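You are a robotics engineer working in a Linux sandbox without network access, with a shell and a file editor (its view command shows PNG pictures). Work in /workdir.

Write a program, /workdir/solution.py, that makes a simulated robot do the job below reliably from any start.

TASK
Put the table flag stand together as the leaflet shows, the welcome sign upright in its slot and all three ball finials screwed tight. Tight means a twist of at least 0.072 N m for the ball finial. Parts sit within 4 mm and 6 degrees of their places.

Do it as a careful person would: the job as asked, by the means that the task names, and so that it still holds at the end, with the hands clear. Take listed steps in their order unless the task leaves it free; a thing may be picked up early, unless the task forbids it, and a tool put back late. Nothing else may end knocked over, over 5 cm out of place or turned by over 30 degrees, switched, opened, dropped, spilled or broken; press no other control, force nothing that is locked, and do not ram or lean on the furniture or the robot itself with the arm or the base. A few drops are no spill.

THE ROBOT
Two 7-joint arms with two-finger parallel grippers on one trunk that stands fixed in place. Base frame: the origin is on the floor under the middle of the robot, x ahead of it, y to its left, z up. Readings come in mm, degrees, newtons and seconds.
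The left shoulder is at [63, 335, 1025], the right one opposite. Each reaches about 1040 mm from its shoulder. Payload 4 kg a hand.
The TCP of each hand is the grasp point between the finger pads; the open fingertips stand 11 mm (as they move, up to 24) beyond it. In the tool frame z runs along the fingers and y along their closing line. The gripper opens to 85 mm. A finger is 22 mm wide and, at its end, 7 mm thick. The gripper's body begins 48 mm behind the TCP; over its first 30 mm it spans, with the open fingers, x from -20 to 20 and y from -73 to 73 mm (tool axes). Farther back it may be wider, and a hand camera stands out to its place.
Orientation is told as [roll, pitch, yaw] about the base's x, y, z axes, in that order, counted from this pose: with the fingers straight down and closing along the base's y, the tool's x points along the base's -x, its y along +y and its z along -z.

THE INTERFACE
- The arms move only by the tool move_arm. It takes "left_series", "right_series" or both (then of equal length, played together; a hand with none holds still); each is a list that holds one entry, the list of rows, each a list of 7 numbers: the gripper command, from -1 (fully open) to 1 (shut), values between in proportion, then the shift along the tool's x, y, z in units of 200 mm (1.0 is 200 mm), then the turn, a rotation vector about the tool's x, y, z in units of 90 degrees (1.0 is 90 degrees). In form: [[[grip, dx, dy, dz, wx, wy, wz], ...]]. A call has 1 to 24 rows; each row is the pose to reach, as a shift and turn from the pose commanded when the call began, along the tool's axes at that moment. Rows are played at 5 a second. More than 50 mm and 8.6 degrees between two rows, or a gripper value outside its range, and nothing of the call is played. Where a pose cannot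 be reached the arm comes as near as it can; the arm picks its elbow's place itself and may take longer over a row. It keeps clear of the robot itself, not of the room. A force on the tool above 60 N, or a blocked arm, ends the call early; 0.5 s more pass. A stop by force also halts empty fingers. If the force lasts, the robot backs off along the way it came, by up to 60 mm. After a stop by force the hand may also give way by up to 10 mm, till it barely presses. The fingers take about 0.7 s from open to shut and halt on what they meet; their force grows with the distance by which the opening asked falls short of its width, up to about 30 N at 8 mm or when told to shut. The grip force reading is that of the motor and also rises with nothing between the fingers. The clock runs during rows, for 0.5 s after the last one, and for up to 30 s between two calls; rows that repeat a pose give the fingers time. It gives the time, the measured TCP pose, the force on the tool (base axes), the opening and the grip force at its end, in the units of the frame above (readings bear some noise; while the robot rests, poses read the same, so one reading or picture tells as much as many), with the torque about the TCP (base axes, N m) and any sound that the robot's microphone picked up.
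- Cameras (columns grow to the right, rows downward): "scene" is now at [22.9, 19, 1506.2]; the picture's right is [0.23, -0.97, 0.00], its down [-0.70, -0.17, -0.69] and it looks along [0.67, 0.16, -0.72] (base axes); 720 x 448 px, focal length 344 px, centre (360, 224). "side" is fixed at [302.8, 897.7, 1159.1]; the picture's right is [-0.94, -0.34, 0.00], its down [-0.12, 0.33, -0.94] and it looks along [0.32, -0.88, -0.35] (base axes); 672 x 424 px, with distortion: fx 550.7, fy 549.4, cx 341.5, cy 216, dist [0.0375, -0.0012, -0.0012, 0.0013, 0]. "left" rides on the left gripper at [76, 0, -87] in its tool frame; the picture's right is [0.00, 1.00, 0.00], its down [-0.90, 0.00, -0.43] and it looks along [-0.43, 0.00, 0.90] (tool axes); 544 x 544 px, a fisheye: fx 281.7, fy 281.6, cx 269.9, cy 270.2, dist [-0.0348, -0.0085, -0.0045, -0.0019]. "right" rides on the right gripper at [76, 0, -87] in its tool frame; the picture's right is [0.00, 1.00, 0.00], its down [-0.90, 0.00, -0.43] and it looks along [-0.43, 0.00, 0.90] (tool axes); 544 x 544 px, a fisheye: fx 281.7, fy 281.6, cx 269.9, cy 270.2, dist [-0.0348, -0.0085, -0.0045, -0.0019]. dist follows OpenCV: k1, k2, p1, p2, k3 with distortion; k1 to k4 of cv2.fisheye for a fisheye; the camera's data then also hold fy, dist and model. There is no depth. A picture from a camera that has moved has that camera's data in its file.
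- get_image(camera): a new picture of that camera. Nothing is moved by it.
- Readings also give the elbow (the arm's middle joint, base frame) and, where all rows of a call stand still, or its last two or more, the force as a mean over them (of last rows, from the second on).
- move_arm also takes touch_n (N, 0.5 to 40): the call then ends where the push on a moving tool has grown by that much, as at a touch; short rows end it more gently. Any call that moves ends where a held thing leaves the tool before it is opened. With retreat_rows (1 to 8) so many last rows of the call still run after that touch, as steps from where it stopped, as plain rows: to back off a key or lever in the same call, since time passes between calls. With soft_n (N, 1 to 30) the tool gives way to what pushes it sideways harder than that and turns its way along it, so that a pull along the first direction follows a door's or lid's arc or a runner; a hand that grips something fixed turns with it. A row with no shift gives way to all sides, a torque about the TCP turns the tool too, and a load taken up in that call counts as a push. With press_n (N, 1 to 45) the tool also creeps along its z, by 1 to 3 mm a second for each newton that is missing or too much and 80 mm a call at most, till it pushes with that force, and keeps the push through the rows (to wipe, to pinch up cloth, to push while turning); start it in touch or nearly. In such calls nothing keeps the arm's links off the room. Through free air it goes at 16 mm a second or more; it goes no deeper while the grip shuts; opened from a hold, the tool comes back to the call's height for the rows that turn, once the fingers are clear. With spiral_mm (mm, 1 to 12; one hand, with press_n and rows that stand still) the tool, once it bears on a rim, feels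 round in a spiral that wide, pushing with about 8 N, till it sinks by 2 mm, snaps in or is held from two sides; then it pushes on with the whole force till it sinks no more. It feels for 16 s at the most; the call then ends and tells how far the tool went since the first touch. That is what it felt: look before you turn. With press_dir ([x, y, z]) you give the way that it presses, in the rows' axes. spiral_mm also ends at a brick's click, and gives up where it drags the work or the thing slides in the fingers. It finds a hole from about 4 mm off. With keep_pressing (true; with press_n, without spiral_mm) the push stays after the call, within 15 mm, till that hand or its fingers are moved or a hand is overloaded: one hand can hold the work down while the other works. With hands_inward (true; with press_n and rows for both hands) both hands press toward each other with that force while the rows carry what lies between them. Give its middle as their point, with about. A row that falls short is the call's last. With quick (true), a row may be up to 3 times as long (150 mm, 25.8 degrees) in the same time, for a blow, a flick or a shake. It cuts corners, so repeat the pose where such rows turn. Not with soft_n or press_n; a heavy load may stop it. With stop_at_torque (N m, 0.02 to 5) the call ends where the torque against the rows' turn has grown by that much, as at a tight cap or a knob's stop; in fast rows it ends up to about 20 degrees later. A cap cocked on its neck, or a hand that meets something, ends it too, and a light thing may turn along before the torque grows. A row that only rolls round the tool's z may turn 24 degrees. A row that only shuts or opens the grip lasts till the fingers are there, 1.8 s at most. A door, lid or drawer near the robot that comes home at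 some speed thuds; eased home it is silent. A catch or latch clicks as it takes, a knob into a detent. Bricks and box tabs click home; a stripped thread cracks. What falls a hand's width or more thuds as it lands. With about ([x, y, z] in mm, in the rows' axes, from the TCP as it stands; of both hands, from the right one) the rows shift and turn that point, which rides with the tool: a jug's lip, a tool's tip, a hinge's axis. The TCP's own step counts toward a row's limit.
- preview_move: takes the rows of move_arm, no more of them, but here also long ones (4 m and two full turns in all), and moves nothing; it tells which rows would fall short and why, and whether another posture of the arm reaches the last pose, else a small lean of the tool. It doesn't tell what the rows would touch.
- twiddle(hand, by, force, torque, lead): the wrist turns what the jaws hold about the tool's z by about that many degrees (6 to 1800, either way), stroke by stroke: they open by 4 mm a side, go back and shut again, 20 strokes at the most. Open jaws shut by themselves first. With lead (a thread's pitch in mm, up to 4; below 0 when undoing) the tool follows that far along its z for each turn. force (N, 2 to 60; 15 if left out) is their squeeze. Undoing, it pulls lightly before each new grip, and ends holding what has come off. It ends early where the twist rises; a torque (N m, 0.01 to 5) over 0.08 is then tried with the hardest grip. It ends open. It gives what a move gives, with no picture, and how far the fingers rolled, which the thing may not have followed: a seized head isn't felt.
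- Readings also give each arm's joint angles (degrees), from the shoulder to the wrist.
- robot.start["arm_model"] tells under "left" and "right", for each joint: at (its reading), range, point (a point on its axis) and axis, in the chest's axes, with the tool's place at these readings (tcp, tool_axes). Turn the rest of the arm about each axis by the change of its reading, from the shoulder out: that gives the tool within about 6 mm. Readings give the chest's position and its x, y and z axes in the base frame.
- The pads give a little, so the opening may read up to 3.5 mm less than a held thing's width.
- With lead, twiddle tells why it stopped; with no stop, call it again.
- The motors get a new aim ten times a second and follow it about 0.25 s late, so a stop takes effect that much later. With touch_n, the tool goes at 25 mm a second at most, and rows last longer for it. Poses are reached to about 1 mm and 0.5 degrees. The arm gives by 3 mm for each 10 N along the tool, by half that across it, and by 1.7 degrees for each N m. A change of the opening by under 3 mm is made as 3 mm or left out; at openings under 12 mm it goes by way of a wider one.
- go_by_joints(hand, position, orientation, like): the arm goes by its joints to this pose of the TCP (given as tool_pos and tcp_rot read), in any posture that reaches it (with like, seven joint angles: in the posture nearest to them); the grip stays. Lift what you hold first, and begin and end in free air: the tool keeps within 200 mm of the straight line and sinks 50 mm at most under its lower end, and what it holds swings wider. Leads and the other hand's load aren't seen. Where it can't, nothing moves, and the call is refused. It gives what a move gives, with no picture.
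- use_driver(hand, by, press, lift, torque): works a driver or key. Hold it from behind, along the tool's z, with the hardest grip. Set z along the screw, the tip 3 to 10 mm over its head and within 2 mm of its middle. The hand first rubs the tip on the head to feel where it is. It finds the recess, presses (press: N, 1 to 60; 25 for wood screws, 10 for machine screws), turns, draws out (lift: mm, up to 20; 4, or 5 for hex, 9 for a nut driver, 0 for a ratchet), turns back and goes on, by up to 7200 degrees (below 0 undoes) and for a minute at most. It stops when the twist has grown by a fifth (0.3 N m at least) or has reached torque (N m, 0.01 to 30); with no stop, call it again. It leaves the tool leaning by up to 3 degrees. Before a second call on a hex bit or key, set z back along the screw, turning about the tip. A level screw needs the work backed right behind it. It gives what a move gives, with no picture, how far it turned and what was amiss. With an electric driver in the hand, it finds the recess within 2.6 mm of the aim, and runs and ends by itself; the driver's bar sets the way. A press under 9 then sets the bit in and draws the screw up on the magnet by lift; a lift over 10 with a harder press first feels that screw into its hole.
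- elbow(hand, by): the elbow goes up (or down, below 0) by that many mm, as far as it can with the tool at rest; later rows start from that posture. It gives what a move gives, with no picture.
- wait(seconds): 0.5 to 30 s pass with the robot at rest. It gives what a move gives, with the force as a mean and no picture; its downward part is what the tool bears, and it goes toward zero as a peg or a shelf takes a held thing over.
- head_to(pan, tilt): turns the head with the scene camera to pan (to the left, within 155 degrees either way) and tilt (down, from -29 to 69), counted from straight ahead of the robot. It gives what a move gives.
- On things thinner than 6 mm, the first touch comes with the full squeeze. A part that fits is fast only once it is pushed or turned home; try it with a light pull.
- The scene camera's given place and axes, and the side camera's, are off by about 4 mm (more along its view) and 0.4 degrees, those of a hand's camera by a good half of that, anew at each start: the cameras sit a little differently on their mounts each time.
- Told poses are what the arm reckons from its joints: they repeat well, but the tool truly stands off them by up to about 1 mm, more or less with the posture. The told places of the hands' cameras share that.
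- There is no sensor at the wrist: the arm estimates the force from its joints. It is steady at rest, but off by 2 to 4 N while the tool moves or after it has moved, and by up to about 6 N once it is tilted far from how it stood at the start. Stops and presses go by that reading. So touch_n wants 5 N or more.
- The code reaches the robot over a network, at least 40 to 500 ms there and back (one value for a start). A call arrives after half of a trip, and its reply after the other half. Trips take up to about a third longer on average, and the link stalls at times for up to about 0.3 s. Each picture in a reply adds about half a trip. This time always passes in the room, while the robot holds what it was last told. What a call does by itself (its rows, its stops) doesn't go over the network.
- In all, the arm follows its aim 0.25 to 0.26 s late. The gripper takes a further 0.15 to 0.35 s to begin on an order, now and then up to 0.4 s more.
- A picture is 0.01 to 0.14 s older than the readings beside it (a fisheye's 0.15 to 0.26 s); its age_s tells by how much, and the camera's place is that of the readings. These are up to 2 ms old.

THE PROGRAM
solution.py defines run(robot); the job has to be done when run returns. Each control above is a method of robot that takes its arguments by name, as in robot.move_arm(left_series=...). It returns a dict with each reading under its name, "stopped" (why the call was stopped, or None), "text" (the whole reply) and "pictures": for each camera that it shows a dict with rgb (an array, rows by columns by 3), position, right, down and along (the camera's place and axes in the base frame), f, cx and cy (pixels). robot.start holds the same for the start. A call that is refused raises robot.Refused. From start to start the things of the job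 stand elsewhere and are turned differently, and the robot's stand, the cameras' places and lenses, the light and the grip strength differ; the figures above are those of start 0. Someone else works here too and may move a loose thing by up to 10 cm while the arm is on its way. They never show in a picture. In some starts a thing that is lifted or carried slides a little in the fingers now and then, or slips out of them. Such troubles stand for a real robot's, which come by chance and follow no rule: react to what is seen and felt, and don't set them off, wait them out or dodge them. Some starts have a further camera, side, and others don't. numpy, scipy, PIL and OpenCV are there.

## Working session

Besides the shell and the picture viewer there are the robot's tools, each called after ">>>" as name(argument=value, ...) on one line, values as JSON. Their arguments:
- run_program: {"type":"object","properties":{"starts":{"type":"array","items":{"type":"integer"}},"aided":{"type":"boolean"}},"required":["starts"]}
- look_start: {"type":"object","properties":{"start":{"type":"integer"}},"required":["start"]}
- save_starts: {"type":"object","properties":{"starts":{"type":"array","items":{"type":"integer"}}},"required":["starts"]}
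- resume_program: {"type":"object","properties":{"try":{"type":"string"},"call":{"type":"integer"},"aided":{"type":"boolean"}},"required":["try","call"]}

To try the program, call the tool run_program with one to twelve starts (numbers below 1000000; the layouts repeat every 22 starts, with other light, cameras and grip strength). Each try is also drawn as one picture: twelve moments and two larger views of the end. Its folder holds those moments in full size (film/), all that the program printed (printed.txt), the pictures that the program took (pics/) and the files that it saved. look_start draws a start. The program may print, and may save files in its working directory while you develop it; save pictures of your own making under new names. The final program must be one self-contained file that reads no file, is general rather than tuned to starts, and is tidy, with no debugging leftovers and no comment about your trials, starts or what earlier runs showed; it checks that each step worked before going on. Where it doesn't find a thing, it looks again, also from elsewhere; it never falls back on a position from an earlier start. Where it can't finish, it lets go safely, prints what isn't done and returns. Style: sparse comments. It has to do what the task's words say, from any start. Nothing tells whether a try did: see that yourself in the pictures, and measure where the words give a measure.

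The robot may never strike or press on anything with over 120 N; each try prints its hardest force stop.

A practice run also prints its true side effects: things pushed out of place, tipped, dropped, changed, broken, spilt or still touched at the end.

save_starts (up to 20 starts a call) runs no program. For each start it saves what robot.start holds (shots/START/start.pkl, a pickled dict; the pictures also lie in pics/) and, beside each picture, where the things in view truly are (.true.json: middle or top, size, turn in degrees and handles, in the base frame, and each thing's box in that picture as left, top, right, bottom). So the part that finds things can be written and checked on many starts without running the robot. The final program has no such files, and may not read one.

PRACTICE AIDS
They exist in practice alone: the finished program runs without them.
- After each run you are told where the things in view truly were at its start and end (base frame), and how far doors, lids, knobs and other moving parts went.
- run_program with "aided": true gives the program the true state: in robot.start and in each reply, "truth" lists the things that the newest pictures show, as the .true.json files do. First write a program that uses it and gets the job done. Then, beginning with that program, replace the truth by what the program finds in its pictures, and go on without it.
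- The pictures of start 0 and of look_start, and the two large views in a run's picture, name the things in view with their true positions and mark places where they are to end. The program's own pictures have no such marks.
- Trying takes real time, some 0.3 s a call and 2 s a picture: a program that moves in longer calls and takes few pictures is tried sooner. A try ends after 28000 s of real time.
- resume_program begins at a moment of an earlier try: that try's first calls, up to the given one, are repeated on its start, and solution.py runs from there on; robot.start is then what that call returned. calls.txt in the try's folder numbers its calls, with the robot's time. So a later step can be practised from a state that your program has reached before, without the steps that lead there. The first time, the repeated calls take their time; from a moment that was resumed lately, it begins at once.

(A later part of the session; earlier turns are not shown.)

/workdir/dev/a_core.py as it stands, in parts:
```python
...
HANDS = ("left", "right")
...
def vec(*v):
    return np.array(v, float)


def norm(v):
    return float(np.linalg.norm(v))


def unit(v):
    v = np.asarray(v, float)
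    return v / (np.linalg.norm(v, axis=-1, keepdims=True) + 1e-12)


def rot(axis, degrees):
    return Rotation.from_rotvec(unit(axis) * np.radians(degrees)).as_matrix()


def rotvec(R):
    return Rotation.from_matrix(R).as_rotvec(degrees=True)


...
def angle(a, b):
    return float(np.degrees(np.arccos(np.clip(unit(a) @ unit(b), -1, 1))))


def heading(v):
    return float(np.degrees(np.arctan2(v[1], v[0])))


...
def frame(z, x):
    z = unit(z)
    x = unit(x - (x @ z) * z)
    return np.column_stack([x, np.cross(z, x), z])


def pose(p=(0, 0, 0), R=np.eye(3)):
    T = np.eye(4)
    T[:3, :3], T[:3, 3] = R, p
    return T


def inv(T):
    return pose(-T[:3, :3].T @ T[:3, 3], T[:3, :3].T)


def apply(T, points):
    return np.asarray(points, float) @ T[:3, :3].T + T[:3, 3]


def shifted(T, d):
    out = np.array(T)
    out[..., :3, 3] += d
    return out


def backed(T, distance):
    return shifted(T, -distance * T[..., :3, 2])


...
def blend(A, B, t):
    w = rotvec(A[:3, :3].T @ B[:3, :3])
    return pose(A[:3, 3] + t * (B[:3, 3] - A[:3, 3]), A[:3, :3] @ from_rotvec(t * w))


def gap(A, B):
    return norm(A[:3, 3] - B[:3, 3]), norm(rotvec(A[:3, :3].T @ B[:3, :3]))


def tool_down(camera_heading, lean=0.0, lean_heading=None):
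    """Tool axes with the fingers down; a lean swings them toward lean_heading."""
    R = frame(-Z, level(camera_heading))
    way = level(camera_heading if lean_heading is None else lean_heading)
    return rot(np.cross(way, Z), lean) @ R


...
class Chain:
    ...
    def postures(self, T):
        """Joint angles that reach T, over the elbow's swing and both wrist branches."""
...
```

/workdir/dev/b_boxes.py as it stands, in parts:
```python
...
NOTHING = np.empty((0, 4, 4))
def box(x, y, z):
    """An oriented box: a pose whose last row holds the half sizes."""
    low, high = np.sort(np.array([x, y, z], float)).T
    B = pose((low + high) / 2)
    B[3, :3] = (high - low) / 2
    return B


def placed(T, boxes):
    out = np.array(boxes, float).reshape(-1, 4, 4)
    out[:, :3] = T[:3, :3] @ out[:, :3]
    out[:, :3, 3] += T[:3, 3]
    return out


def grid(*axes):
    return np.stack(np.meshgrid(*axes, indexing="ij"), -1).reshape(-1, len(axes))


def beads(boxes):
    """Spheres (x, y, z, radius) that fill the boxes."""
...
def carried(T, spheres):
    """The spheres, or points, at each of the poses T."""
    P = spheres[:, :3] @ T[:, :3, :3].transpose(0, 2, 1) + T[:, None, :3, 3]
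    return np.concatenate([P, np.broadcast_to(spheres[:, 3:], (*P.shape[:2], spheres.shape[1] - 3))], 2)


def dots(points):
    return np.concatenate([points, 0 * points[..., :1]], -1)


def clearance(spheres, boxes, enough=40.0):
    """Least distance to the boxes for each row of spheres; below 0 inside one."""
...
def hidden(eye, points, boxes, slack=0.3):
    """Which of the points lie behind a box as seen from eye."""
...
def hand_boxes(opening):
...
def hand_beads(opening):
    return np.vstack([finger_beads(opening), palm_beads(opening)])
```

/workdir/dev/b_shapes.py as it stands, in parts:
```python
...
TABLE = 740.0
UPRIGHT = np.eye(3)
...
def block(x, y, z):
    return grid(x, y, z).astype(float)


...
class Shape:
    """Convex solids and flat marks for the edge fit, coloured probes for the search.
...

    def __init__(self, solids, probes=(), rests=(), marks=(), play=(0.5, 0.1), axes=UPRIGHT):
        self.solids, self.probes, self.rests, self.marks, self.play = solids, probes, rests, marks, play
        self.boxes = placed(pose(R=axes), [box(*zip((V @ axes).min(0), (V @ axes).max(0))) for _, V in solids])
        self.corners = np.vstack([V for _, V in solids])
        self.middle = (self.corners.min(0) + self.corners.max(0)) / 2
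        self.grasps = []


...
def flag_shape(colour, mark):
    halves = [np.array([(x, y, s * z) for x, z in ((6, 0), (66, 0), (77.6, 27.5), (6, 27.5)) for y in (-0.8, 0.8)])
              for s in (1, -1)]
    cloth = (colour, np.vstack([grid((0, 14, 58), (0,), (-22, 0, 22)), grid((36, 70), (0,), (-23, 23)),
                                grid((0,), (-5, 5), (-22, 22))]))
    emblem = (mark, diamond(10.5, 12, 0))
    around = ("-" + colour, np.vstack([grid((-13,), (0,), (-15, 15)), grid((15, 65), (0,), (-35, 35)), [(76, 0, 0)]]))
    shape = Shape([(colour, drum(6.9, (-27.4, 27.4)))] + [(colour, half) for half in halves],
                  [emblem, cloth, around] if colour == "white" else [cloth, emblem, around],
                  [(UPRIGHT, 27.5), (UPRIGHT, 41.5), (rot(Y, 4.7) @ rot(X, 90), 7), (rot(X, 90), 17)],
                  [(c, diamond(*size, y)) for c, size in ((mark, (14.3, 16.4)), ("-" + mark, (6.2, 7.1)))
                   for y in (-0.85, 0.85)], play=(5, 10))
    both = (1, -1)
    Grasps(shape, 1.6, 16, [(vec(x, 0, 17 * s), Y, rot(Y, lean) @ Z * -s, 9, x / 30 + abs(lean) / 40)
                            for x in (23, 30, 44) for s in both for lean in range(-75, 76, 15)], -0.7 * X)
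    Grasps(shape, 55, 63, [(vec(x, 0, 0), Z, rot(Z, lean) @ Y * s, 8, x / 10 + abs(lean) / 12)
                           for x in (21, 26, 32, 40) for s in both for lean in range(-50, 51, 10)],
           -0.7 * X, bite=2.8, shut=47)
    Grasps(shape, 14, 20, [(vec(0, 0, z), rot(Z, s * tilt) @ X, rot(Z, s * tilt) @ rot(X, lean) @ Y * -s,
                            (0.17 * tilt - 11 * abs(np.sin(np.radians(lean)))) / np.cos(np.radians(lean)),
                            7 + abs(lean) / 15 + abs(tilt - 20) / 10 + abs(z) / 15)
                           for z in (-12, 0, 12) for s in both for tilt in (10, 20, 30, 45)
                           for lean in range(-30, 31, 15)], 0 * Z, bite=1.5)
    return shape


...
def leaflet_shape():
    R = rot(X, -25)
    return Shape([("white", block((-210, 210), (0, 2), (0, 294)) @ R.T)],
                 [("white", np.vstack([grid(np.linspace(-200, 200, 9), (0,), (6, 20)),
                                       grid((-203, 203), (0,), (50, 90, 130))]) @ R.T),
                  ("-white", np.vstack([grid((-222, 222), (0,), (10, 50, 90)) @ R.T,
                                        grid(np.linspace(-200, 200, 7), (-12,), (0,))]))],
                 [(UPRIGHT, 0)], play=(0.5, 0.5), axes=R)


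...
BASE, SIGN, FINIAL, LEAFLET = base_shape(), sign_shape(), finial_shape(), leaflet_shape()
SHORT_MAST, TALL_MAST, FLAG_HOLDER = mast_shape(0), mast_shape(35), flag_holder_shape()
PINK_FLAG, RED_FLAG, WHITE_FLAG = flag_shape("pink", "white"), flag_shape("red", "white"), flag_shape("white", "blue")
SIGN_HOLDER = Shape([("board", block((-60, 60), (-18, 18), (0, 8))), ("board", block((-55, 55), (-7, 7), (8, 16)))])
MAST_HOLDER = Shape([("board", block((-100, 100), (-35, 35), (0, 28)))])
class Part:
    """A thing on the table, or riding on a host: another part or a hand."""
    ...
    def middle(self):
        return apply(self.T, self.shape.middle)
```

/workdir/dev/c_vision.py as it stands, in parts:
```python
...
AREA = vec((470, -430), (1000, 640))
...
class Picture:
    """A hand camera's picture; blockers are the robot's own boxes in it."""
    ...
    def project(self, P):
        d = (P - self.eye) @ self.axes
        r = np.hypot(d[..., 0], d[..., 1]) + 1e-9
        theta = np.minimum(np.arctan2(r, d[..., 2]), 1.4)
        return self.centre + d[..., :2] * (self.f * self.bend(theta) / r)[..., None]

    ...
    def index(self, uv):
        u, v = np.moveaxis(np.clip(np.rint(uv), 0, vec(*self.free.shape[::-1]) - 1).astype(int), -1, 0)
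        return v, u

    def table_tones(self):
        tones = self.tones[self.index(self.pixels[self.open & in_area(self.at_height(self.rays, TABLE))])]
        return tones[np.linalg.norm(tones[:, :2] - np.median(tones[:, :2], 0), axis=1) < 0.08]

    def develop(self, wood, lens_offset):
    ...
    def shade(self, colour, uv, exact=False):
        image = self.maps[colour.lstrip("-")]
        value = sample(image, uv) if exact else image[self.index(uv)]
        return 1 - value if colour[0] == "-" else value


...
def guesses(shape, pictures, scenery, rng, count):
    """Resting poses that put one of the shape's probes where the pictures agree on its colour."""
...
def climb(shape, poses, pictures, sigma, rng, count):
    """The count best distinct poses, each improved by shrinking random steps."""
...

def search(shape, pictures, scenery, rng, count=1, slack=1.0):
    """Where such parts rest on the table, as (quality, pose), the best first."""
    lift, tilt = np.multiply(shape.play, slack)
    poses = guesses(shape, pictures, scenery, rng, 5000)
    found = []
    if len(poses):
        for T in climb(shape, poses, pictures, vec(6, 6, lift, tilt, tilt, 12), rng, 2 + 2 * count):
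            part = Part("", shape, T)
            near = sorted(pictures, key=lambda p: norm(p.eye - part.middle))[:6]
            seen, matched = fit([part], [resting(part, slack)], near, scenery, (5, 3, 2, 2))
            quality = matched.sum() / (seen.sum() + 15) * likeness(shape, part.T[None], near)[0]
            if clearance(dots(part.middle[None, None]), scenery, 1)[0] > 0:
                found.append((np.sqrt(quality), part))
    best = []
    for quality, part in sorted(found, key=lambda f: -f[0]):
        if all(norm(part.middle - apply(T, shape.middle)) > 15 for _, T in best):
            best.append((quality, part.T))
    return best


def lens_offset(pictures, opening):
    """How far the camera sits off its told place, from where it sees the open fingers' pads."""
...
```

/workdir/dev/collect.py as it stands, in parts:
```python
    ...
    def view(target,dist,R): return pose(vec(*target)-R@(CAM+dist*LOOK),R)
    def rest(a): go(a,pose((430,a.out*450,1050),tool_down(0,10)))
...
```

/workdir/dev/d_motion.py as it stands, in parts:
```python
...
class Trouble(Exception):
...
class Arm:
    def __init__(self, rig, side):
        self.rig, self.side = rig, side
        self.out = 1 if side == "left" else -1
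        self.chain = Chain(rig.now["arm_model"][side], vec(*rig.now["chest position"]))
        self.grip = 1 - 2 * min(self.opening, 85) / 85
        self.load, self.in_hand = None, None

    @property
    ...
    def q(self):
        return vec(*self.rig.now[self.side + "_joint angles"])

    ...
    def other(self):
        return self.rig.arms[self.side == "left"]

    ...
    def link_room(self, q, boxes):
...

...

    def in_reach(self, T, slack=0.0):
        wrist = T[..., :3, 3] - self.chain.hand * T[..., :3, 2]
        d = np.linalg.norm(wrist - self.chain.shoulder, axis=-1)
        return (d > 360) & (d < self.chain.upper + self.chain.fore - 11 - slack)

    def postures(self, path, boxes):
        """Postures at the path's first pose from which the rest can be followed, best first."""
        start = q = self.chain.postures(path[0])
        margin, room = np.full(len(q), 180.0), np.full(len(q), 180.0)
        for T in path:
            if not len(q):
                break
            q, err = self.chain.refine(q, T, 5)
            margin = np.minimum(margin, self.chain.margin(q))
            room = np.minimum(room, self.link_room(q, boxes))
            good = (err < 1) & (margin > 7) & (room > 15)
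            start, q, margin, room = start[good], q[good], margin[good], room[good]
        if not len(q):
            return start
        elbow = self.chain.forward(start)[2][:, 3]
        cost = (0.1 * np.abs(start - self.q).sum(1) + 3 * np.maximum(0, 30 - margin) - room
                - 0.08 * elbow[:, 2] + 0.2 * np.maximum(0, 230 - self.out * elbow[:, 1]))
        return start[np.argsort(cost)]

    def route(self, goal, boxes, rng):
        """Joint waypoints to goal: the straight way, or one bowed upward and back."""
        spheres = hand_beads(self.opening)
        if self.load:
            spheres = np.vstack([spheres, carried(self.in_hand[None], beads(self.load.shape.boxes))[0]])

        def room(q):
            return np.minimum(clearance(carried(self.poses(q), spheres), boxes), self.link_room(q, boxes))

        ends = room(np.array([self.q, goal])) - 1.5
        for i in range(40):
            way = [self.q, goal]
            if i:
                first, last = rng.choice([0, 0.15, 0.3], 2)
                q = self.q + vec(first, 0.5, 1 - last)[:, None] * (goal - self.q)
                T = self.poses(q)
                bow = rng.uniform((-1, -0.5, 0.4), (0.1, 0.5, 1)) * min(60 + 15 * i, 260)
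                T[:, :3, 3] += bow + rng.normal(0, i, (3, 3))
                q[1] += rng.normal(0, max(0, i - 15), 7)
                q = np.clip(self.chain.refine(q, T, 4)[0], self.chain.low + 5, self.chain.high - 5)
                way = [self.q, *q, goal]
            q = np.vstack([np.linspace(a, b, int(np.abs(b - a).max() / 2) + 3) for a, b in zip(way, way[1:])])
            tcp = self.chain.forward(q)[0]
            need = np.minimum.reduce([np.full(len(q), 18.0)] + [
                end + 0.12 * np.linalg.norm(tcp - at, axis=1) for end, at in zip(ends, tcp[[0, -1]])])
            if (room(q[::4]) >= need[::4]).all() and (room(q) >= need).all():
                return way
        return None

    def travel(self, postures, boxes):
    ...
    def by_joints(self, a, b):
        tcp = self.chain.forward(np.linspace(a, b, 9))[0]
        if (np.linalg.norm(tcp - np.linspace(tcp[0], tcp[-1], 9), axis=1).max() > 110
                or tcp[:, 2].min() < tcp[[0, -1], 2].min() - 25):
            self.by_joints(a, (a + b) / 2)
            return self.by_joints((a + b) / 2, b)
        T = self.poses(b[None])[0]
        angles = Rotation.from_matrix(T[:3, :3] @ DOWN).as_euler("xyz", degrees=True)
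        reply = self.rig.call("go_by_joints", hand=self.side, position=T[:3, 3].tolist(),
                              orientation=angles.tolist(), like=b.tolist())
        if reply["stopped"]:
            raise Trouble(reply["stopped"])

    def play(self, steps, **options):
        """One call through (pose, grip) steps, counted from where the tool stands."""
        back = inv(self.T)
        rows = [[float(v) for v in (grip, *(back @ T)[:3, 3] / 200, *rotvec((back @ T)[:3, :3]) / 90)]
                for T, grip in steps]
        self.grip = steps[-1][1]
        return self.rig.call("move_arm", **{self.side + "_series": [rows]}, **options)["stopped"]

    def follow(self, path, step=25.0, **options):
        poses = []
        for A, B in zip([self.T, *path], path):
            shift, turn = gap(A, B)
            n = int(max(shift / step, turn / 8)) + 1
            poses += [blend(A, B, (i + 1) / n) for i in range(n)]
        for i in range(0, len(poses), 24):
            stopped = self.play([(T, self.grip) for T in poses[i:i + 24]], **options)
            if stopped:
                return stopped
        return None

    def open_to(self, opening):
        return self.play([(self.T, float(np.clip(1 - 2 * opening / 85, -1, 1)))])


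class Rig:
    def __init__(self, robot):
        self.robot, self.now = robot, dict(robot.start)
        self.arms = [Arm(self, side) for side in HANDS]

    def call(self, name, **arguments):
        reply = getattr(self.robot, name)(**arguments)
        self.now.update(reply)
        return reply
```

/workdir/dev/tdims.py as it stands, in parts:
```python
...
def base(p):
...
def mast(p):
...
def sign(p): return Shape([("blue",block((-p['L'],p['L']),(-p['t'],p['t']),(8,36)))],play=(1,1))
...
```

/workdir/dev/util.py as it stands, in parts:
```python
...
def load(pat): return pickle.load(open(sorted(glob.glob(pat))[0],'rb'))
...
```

```bash
cd /workdir/dev; df -h /workdir | tail -1; ls ../runs/020_start26/pics | head -5; cat ../runs/020_start26/pics/$(ls ../runs/020_start26/pics | grep json | sed -n 6p) | head -c 600; python - <<'E'
s=open('b_shapes.py').read()
s=s.replace('''    return Shape([("white", block((-210, 210), (0, 2), (0, 294)) @ R.T)],
                 [("white", np.vstack([grid(np.linspace(-200, 200, 9), (0,), (6, 20)),
                                       grid((-203, 203), (0,), (50, 90, 130))]) @ R.T),
                  ("-white", np.vstack([grid((-222, 222), (0,), (10, 50, 90)) @ R.T,
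                                        grid(np.linspace(-200, 200, 7), (-12,), (0,))]))],
                 [(UPRIGHT, 0)], play=(0.5, 0.5), axes=R)
''','''    shape = Shape([("white", block((-210, 210), (0, 2), (0, 294)) @ R.T)],
                  [("white", np.vstack([grid(np.linspace(-200, 200, 9), (0,), (6, 20)),
                                        grid((-203, 203), (0,), (50, 90, 130))]) @ R.T),
                   ("-white", np.vstack([grid((-222, 222), (0,), (10, 50, 90)) @ R.T,
                                         grid(np.linspace(-200, 200, 7), (-12,), (0,))]))],
                  [(UPRIGHT, 0)], play=(0.5, 0.5))
    shape.boxes = placed(pose(R=R), box((-210, 210), (0, 250), (0, 294)))
    return shape
''')
s=s.replace("play=(0.5, 0.1), axes=UPRIGHT):","play=(0.5, 0.1)):").replace("self.boxes = placed(pose(R=axes), [box(*zip((V @ axes).min(0), (V @ axes).max(0))) for _, V in solids])","self.boxes = np.array([box(*zip(V.min(0), V.max(0))) for _, V in solids])")
s=s.replace("(0.17 * tilt - 11","(tilt / 8 - 11").replace("for tilt in (10, 20, 30, 45)","for tilt in (15, 20, 30, 45)")
open('b_shapes.py','w').write(s)
s=open('c_vision.py').read()
s=s.replace('''def search(shape, pictures, scenery, rng, count=1, slack=1.0):
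    """Where such parts rest on the table, as (quality, pose), the best first."""
    lift, tilt = np.multiply(shape.play, slack)
    poses = guesses(shape, pictures, scenery, rng, 5000)
    found = []
    if len(poses):
        for T in climb(shape, poses, pictures, vec(6, 6, lift, tilt, tilt, 12), rng, 2 + 2 * count):
            part = Part("", shape, T)
''','''def presence(part, pictures, scenery):
    """The share of the part's unhidden probes that show its colour; 1 if too few are in view."""
    colour, probes = part.shape.probes[0]
    P, shades = apply(part.T, probes), []
    for picture in pictures:
        uv = picture.project(P)
        seen = picture.free[picture.index(uv)] & ~hidden(picture.eye, P, scenery)
        nearby = [picture.shade(colour, uv[seen] + d) for d in grid((-3, 0, 3), (-3, 0, 3))]
        shades += list(np.max(nearby, 0))
    return np.mean(shades) if len(shades) >= 0.7 * len(probes) else 1.0


def search(shape, pictures, scenery, rng, count=1, slack=1.0, hints=()):
    """Where such parts rest on the table, as (quality, pose), the best first."""
    lift, tilt = np.multiply(shape.play, slack)
    poses = guesses(shape, pictures, scenery, rng, 5000)
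    found = []
    if len(poses):
        for T in [*climb(shape, poses, pictures, vec(6, 6, lift, tilt, tilt, 12), rng, 2 + 2 * count), *hints]:
            part = Part("", shape, T)
''')
s=s.replace("            if clearance(dots(part.middle[None, None]), scenery, 1)[0] > 0:","            if clearance(dots(part.middle[None, None]), scenery, 1)[0] > -2:")
open('c_vision.py','w').write(s)
s=open('d_motion.py').read()
s=s.replace("        self.load, self.in_hand = None, None\n","        self.load = self.grasps = self.way_out = None\n")
s=s.replace('''    def in_reach(self, T, slack=0.0):
        wrist = T[..., :3, 3] - self.chain.hand * T[..., :3, 2]
        d = np.linalg.norm(wrist - self.chain.shoulder, axis=-1)
        return (d > 360) & (d < self.chain.upper + self.chain.fore - 11 - slack)
''','''    def strain(self, T):
        """A cost for how far the arm must stretch to each pose; infinite out of its reach."""
        d = np.linalg.norm(backed(T, self.chain.hand)[..., :3, 3] - self.chain.shoulder, axis=-1)
        spare = self.chain.upper + self.chain.fore - 13 - d
        return np.where((d > 360) & (spare > 0), np.maximum(0, 1.5 - spare / 20), np.inf)
''')
s=s.replace("(room > 15)","(room > 8)")
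s=s.replace('''        spheres = hand_beads(self.opening)
        if self.load:
            spheres = np.vstack([spheres, carried(self.in_hand[None], beads(self.load.shape.boxes))[0]])

        def room(q):
            return np.minimum(clearance(carried(self.poses(q), spheres), boxes), self.link_room(q, boxes))
''','''        spheres = np.vstack([hand_beads(self.opening), beads(placed(inv(self.T), self.load.boxes) if self.load else [])])

        def room(q):
            T = self.poses(q)
            over_table = T[:, 0, 3] - AREA[0, 0] - 40 if self.load else np.full(len(q), np.inf)
            return np.minimum.reduce([clearance(carried(T, spheres), boxes), self.link_room(q, boxes), over_table])
''')
s=s.replace("bow = rng.uniform((-1, -0.5, 0.4), (0.1, 0.5, 1)) * min(60 + 15 * i, 260)","bow = rng.uniform((-1, -0.5, 0.3), (0.4, 0.5, 1)) * min(40 + 12 * i, 260)").replace("for i in range(40):","for i in range(50):")
s=s.replace('''        reply = self.rig.call("go_by_joints", hand=self.side, position=T[:3, 3].tolist(),
                              orientation=angles.tolist(), like=b.tolist())
        if reply["stopped"]:
            raise Trouble(reply["stopped"])
''','''        self.rig.call("go_by_joints", hand=self.side, position=T[:3, 3].tolist(),
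                      orientation=angles.tolist(), like=b.tolist())
''')
a=s.index('    def play(')
s=s[:a]+'''    def play(self, steps, **options):
        """One call through (pose, grip) steps, counted from where the tool stands; True at a touch."""
        back = inv(self.T)
        rows = [[float(v) for v in (grip, *(back @ T)[:3, 3] / 200, *rotvec((back @ T)[:3, :3]) / 90)]
                for T, grip in steps]
        self.grip = steps[-1][1]
        stopped = self.rig.call("move_arm", **{self.side + "_series": [rows]}, **options)["stopped"]
        if not stopped and max(gap(self.T, steps[-1][0])) > 8:
            raise Trouble(f"the {self.side} arm fell short")
        return bool(stopped)

    def follow(self, T, step=20.0, **options):
        A = self.T
        shift, turn = gap(A, T)
        n = int(max(shift / step, turn / 6)) + 1
        steps = [(blend(A, T, (i + 1) / n), self.grip) for i in range(n)]
        return any(self.play(steps[i:i + 24], **options) for i in range(0, n, 24))

    def feel(self, T, force=6.0):
        """Moves toward T until something is in the way, and gives the millimetres left."""
        start, left = self.T, np.inf
        while self.follow(T, 4, touch_n=force):
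            left, before = gap(self.T, T)[0], left
            if left < 2.5 or left > before - 1.5:
                return left
            self.follow(shifted(self.T, 2.5 * unit(start[:3, 3] - T[:3, 3])))
        return 0.0

    def open_to(self, opening):
        if abs(grip_for(opening) - self.grip) > 0.01:
            self.play([(self.T, grip_for(opening))])


def grip_for(opening):
    return float(np.clip(1 - 2 * opening / 85, -1, 1))


class Rig:
    def __init__(self, robot):
        self.robot, self.now = robot, dict(robot.start)
        self.arms = [Arm(self, side) for side in HANDS]

    def call(self, name, **arguments):
        reply = getattr(self.robot, name)(**arguments)
        self.now.update(reply)
        stopped = reply.get("stopped")
        if stopped and ("touch_n" not in arguments or "left the tool" in stopped):
            raise Trouble(stopped)
        return reply
'''
s=s.replace("self.grip = 1 - 2 * min(self.opening, 85) / 85","self.grip = grip_for(self.opening)")
open('d_motion.py','w').write(s)
E
cat > e_scene.py <<'E'


# ----------------------------------------------------------------- looking

LENS, SIGHT = vec(76, 0, -87), unit(vec(-0.43, 0, 0.903))
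VIEWS = np.array([pose(R=tool_down(way + camera, lean, way)) for way in range(0, 360, 30)
                  for lean in range(0, 91, 15) for camera in ((0, 90, 180, 270) if lean else (0,))])
TABLETOP = box((AREA[0, 0], 1500), (-1500, 700), (TABLE - 40, TABLE - 1))
SURROUNDS = np.array([box((-200, 110), (-250, 250), (0, 1560)), box((AREA[1, 0], 1500), (-1500, 700), (TABLE, 1100)),
                      box((AREA[0, 0], 1500), (-1500, AREA[0, 1] - 20), (TABLE, TABLE + 50))])
UNSEEN = np.array([box(*AREA.T, (TABLE, 925)), box((860, 1000), AREA[:, 1], (TABLE, 1020))])


def aimed(T, target, distance):
    """The poses T, shifted so that the hand camera looks at target from that distance."""
    return shifted(T, target - T[..., :3, :3] @ (LENS + distance * SIGHT) - T[..., :3, 3])


class Scene(Rig):
    """What is known of the things on the table, and the looks that keep it true."""

    def __init__(self, robot):
        super().__init__(robot)
        self.rng = np.random.default_rng(0)
        self.daring = 0.0
        self.cameras = {}
        self.leaflet, self.base, self.sign = Part("leaflet", LEAFLET), Part("base", BASE), Part("welcome sign", SIGN)
        self.masts = [Part("tall mast", TALL_MAST), Part("short mast", SHORT_MAST), Part("short mast", SHORT_MAST)]
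        self.flags = [Part("pink flag", PINK_FLAG), Part("red flag", RED_FLAG), Part("white flag", WHITE_FLAG)]
        self.finials = [Part("ball finial", FINIAL) for _ in range(3)]
        self.holders = [Part("sign holder", SIGN_HOLDER), Part("mast holder", MAST_HOLDER),
                        Part("flag holder", FLAG_HOLDER)]
        self.pieces = [self.sign, *self.masts, *self.flags, *self.finials]
        self.parts = [self.leaflet, self.base, *self.pieces, *self.holders]

    def scenery(self, *ignored):
        return np.concatenate([NOTHING] + [part.boxes for part in self.parts if part not in ignored])

    def obstacles(self, arm, *ignored):
        unseen = NOTHING if self.cameras and self.base.local is not None else UNSEEN
        return np.concatenate([[TABLETOP], SURROUNDS, unseen, self.scenery(arm.load, *ignored), arm.other.boxes()])

    def ranked(self, costs, count):
        """Indices of the cheapest choices, shuffled a little once a step has failed."""
        order = np.argsort(costs + self.daring * self.rng.normal(size=len(costs)))[:count]
        return order[np.isfinite(costs[order])]

    def reach(self, arm, path):
        """Brings the arm to the path's first pose, in a posture that can follow the rest."""
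        boxes = self.obstacles(arm)
        return arm.travel(arm.postures(path, boxes), boxes)

    def park(self, arm):
        rests = [pose((560, arm.out * 330, 1020) if arm.load else (430, arm.out * 450, 1050), tool_down(way, 10))
                 for way in (0, -60 * arm.out, 60 * arm.out)]
        if not any(max(gap(arm.T, T)) < 10 for T in rests) and not any(self.reach(arm, [T]) for T in rests):
            raise Trouble(f"the {arm.side} arm finds no way back")

    def snap(self, arm):
        self.call("wait", seconds=0.5)
        data = self.robot.get_image(camera=arm.side)["pictures"][arm.side]
        picture = Picture(data, arm.T, np.concatenate([arm.boxes(), arm.other.boxes()]))
        if arm in self.cameras:
            picture.develop(*self.cameras[arm])
        return picture

    def look(self, arm, points, slope, distance, others=(), ignored=(), keep_clear=NOTHING):
        """A picture of the points, from about that slope and from another side than the others."""
        target = points.mean(0)
        T = np.concatenate([aimed(VIEWS, target, distance * k) for k in (1, 1.25, 1.6)])
        way = T[:, :3, :3] @ SIGHT
        eyes = T[:, :3, 3] + T[:, :3, :3] @ LENS
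        cost = (arm.strain(T) + 3 * np.linalg.norm(eyes - target, axis=1) / distance
                + np.abs(np.degrees(np.arcsin(-way[:, 2])) - slope) / 15
                + np.linalg.norm(T[:, :3, :3] - arm.T[:3, :3], axis=(1, 2)) / 3)
        for picture in others:
            cost += 5 * np.abs(way @ unit(target - picture.eye)) ** 2
        near = self.ranked(cost, 300)
        boxes = np.concatenate([self.obstacles(arm), keep_clear])
        near = near[clearance(carried(T[near], hand_beads(85)), boxes, 20) > 15][:80]
        screens = np.concatenate([self.scenery(*ignored), arm.other.boxes()])
        cost = cost[near] + [10 * hidden(eyes[i], points, np.concatenate([screens, placed(T[i], hand_boxes(85))])).mean()
                             for i in near]
        for i in near[self.ranked(cost, 15)]:
            if arm.travel(arm.postures([T[i]], boxes), boxes):
                arm.open_to(85)
                return [self.snap(arm)]
        return []

    def nearer_arm(self, part):
        return self.arms[int(part.middle[1] < 0)]

    def close_ups(self, part, slopes=(70, 45)):
        points = apply(part.T, part.shape.probes[0][1])
        distance = 150 + 0.5 * np.ptp(part.shape.corners, axis=0).max()
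        pictures = []
        for arm in (self.nearer_arm(part), self.nearer_arm(part).other):
            if not arm.load and len(pictures) < len(slopes):
                self.park(arm.other)
                for slope in slopes[len(pictures):]:
                    pictures += self.look(arm, points, slope, distance, pictures, [part])
        if not pictures:
            raise Trouble(f"there is no view of the {part.name}")
        return pictures

    def examine(self, part):
        """Finds a loose part anew from close by; False if it isn't to be seen there."""
        pictures = self.close_ups(part)
        found = search(part.shape, pictures, self.scenery(part, *self.guests(part)), self.rng, 1, 1.5, [part.T])
        if not found or found[0][0] < 0.3:
            return False
        moved = norm(apply(found[0][1], part.shape.middle) - part.middle) > 15
        part.T = found[0][1]
        self.place_holders()
        if moved:
            return self.examine(part)
        self.last_look = pictures
        return True

    def guests(self, host):
        return [part for guest in self.pieces if guest.host is host for part in (guest, *self.guests(guest))]

    def missing(self, pictures):
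        """The parts that these pictures do not show where they are believed to be."""
        return [part for part in (self.base, *self.pieces)
                if part.local is None or presence(part, pictures, self.scenery(part)) < 0.2]

    def place_holders(self):
        def standing(part):
            return part.local is not None and not part.host and part.T[2, 2] > 0.9

        if standing(self.sign):
            self.holders[0].T = pose((*self.sign.T[:2, 3], TABLE), frame(Z, self.sign.T[:3, 0]))
        if all(map(standing, self.masts)):
            feet = np.array([mast.T[:3, 3] for mast in self.masts])
            line = np.linalg.svd(feet - feet.mean(0))[2][0]
            self.holders[1].T = pose((*feet.mean(0)[:2], TABLE), frame(Z, line))

    def overview(self):
        pictures, again = [], bool(self.cameras)
        for arm in self.arms:
            if arm.load:
                continue
            self.park(arm.other)
            own, rows = [], (420, 200) if arm.out > 0 else (-240, -20)
            for x, y, R in [(x, y, R) for x, R, order in ((740, tool_down(0, 25), 1), (590, tool_down(0, 25), -1),
                                                          (600, tool_down(180, 12, 0), 1)) for y in rows[::order]]:
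                shake = again * self.rng.uniform(-1, 1, 3)
                if self.reach(arm, [aimed(pose(R=rot(Z, 35 * shake[2]) @ R), (x, y, TABLE + 10) + shake * (40, 70, 0), 350)]):
                    arm.open_to(85)
                    own.append(self.snap(arm))
            if own and arm not in self.cameras:
                wood = np.median(np.vstack([picture.table_tones() for picture in own]), 0)
                for picture in own:
                    picture.develop(wood, np.zeros(3))
                self.cameras[arm] = wood, lens_offset(own, 85)
                for picture in own:
                    picture.develop(*self.cameras[arm])
            pictures += own
        return pictures

    def survey(self):
        """Looks the table over and finds everything that lies loose on it."""
        pictures, doubtful = self.overview(), []
        loose = [part for part in (self.leaflet, self.base, *self.pieces, self.holders[2]) if not part.host]
        while loose:
            kind = [part for part in loose if part.shape is loose[0].shape]
            later = loose + [guest for part in loose for guest in self.guests(part)]
            found = search(kind[0].shape, pictures, self.scenery(*later), self.rng, len(kind))
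            for part, (quality, T) in zip(kind, found + [(0, None)] * len(kind)):
                loose.remove(part)
                if quality > 0.12 or not self.guests(part):
                    part.local = T if quality > 0.12 else None
                if quality < 0.4 and part in self.pieces and part.local is not None:
                    doubtful.append(part)
            if kind[0] is self.base and self.base.local is not None:
                for part in self.missing(pictures):
                    if part.host in self.parts:
                        part.host = part.local = None
                        loose.append(part)
            self.place_holders()
        for part in doubtful:
            if not self.examine(part):
                part.local = None
E
cat > x_hooks.py <<'E'


import pickle, time, traceback
np.set_printoptions(precision=1, suppress=True, linewidth=170)
TRUTH = {}
T0 = time.process_time()
def log(*a):
    print('%6.0f' % SC[0].now['clock'], *a, flush=True)
SC = []
_init = Scene.__init__
def init(s, robot):
    SC.append(s); s.count = 0
    get = robot.get_image
    def get_image(**k):
        r = get(**k); s.truth = r.get('truth') or []; s.raw = r['pictures'][k['camera']]; return r
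    robot.get_image = get_image
    _init(s, robot)
Scene.__init__ = init
_snap = Scene.snap
def snap(s, arm):
    p = _snap(s, arm); s.count += 1; p.n = s.count; p.side = arm.side; p.truth = s.truth
    cv2.imwrite('p%03d.jpg' % p.n, s.raw['rgb'][..., ::-1], [cv2.IMWRITE_JPEG_QUALITY, 97, cv2.IMWRITE_JPEG_SAMPLING_FACTOR, cv2.IMWRITE_JPEG_SAMPLING_FACTOR_444])
    pickle.dump(dict(pic={k: v for k, v in s.raw.items() if k != 'rgb'}, side=arm.side, tool=p.tool, blockers=p.blockers, camera=s.cameras.get(arm), truth=s.truth,
                     parts=[(q.name, None if q.local is None else q.T) for q in s.parts], now={k: v for k, v in s.now.items() if k not in ('pictures', 'text', 'truth', 'arm_model')}), open('p%03d.pkl' % p.n, 'wb'))
    return p
Scene.snap = snap
def versus(part, truth):
    ts = [t for t in truth if t['name'] == part.name.replace('base', 'flag stand base')]
    if part.local is None: return 'NONE'
    if not ts: return ''
    t = min(ts, key=lambda t: norm(part.middle - t['centre']))
    yaw = heading(-part.T[:3, 2] if 'finial' in part.name else part.T[:3, 0])
    return 'err %s yaw %.0f/%.0f tilt %.0f/%s' % (part.middle - t['centre'], yaw, t['yaw'], angle(part.T[:3, 2], Z), t['tilt'])
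_examine = Scene.examine
def examine(s, part):
    r = _examine(s, part); log('examine', part.name, r, 'p%d' % s.count, part.middle, versus(part, s.truth)); return r
Scene.examine = examine
E
cat > x_survey.py <<'E'

def run(robot):
    s = Scene(robot); s.survey(); truth = robot.start['truth'] + [t for i in range(1, s.count + 1) for t in pickle.load(open('p%03d.pkl' % i, 'rb'))['truth']]
    pickle.dump(dict(parts=[(q.name, q.local) for q in s.parts], cameras={a.side: v for a, v in s.cameras.items()}, truth=truth), open('state.pkl', 'wb'))
    for p in s.parts[1:]:
        if p.local is None or min(norm(p.middle - t['centre']) for t in truth if p.name in t['name']) > 3.5: log(p.name, versus(p, truth))
    log('cpu', time.process_time() - T0, s.count)
E
cat a_core.py b_boxes.py b_shapes.py c_vision.py d_motion.py e_scene.py x_hooks.py x_survey.py > ../solution.py; python -c "
exec(open('/workdir/solution.py').read()); print(len(VIEWS))"
```

```text
/dev/vda        252G  2.3G   79G   3% /
000_left.json
000_left.png
000_right.json
000_right.png
000_scene.json
{"position": [562.7, 200.9, 1080.8], "right": [0.0032, -1.0, 0.0013], "down": [-1.0, -0.0032, 0.0086], "along": [-0.0086, -0.0014, -1.0], "f": 281.7, "cx": 269.9, "cy": 270.2, "fy": 281.6, "dist": [-0.0348, -0.0085, -0.0045, -0.0019], "model": "fisheye", "age_s": 0.217}300
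```

>>> run_program(starts=[0], aided=true)

```text
start 0: the program ran to its end; ended at 116 s after 51 calls; force stops 0; side effects: none; picture: runs/023_start0/film.png
truly, at the start (base frame, mm): flag stand base middle [752.0, 181.0, 755.0], turned -94.0 degrees; short mast middle [585.0, 360.0, 816.0], turned 0.0 degrees; pink flag middle [557.0, 260.0, 767.0], turned 175.0 degrees; tall mast middle [725.0, 360.0, 833.0], turned 0.0 degrees; red flag middle [637.0, -78.0, 755.0], turned 66.0 degrees; short mast middle [655.0, 360.0, 816.0], turned 0.0 degrees; white flag middle [782.0, 5.0, 767.0], turned -96.0 degrees; welcome sign middle [628.0, 130.0, 766.0], turned -122.0 degrees; ball finial middle [532.0, 214.0, 749.0], turned -94.0 degrees; ball finial middle [636.0, 435.0, 749.0], turned -5.0 degrees; ball finial middle [544.0, 155.0, 749.0], turned -127.0 degrees; mast holder middle [655.0, 360.0, 754.0], turned -90.0 degrees; flag holder middle [694.0, -45.0, 761.0], turned -96.0 degrees; sign holder middle [628.0, 130.0, 748.0], turned -122.0 degrees
truly, at the end (base frame, mm): flag stand base middle [752.0, 181.0, 755.0], turned -94.0 degrees; short mast middle [585.0, 360.0, 816.0], turned 0.0 degrees; pink flag middle [557.0, 260.0, 767.0], turned 175.0 degrees; tall mast middle [725.0, 360.0, 833.0], turned 0.0 degrees; red flag middle [637.0, -78.0, 755.0], turned 66.0 degrees; short mast middle [655.0, 360.0, 816.0], turned 0.0 degrees; white flag middle [782.0, 5.0, 767.0], turned -96.0 degrees; welcome sign middle [628.0, 130.0, 766.0], turned -122.0 degrees; ball finial middle [532.0, 214.0, 749.0], turned -94.0 degrees; ball finial middle [636.0, 435.0, 749.0], turned -5.0 degrees; ball finial middle [544.0,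 155.0, 749.0], turned -127.0 degrees; sign holder middle [628.0, 130.0, 748.0], turned -122.0 degrees; mast holder middle [655.0, 360.0, 754.0], turned -90.0 degrees; flag holder middle [694.0, -45.0, 761.0], turned -96.0 degrees; leaflet middle [964.0, 70.0, 873.0], turned -97.0 degrees
   116 examine welcome sign True p14 [627.  128.6 767. ] err [-1.  -1.4  1. ] yaw -122/-122 tilt 1/0
   116 cpu 7.5211830850000005 14
```

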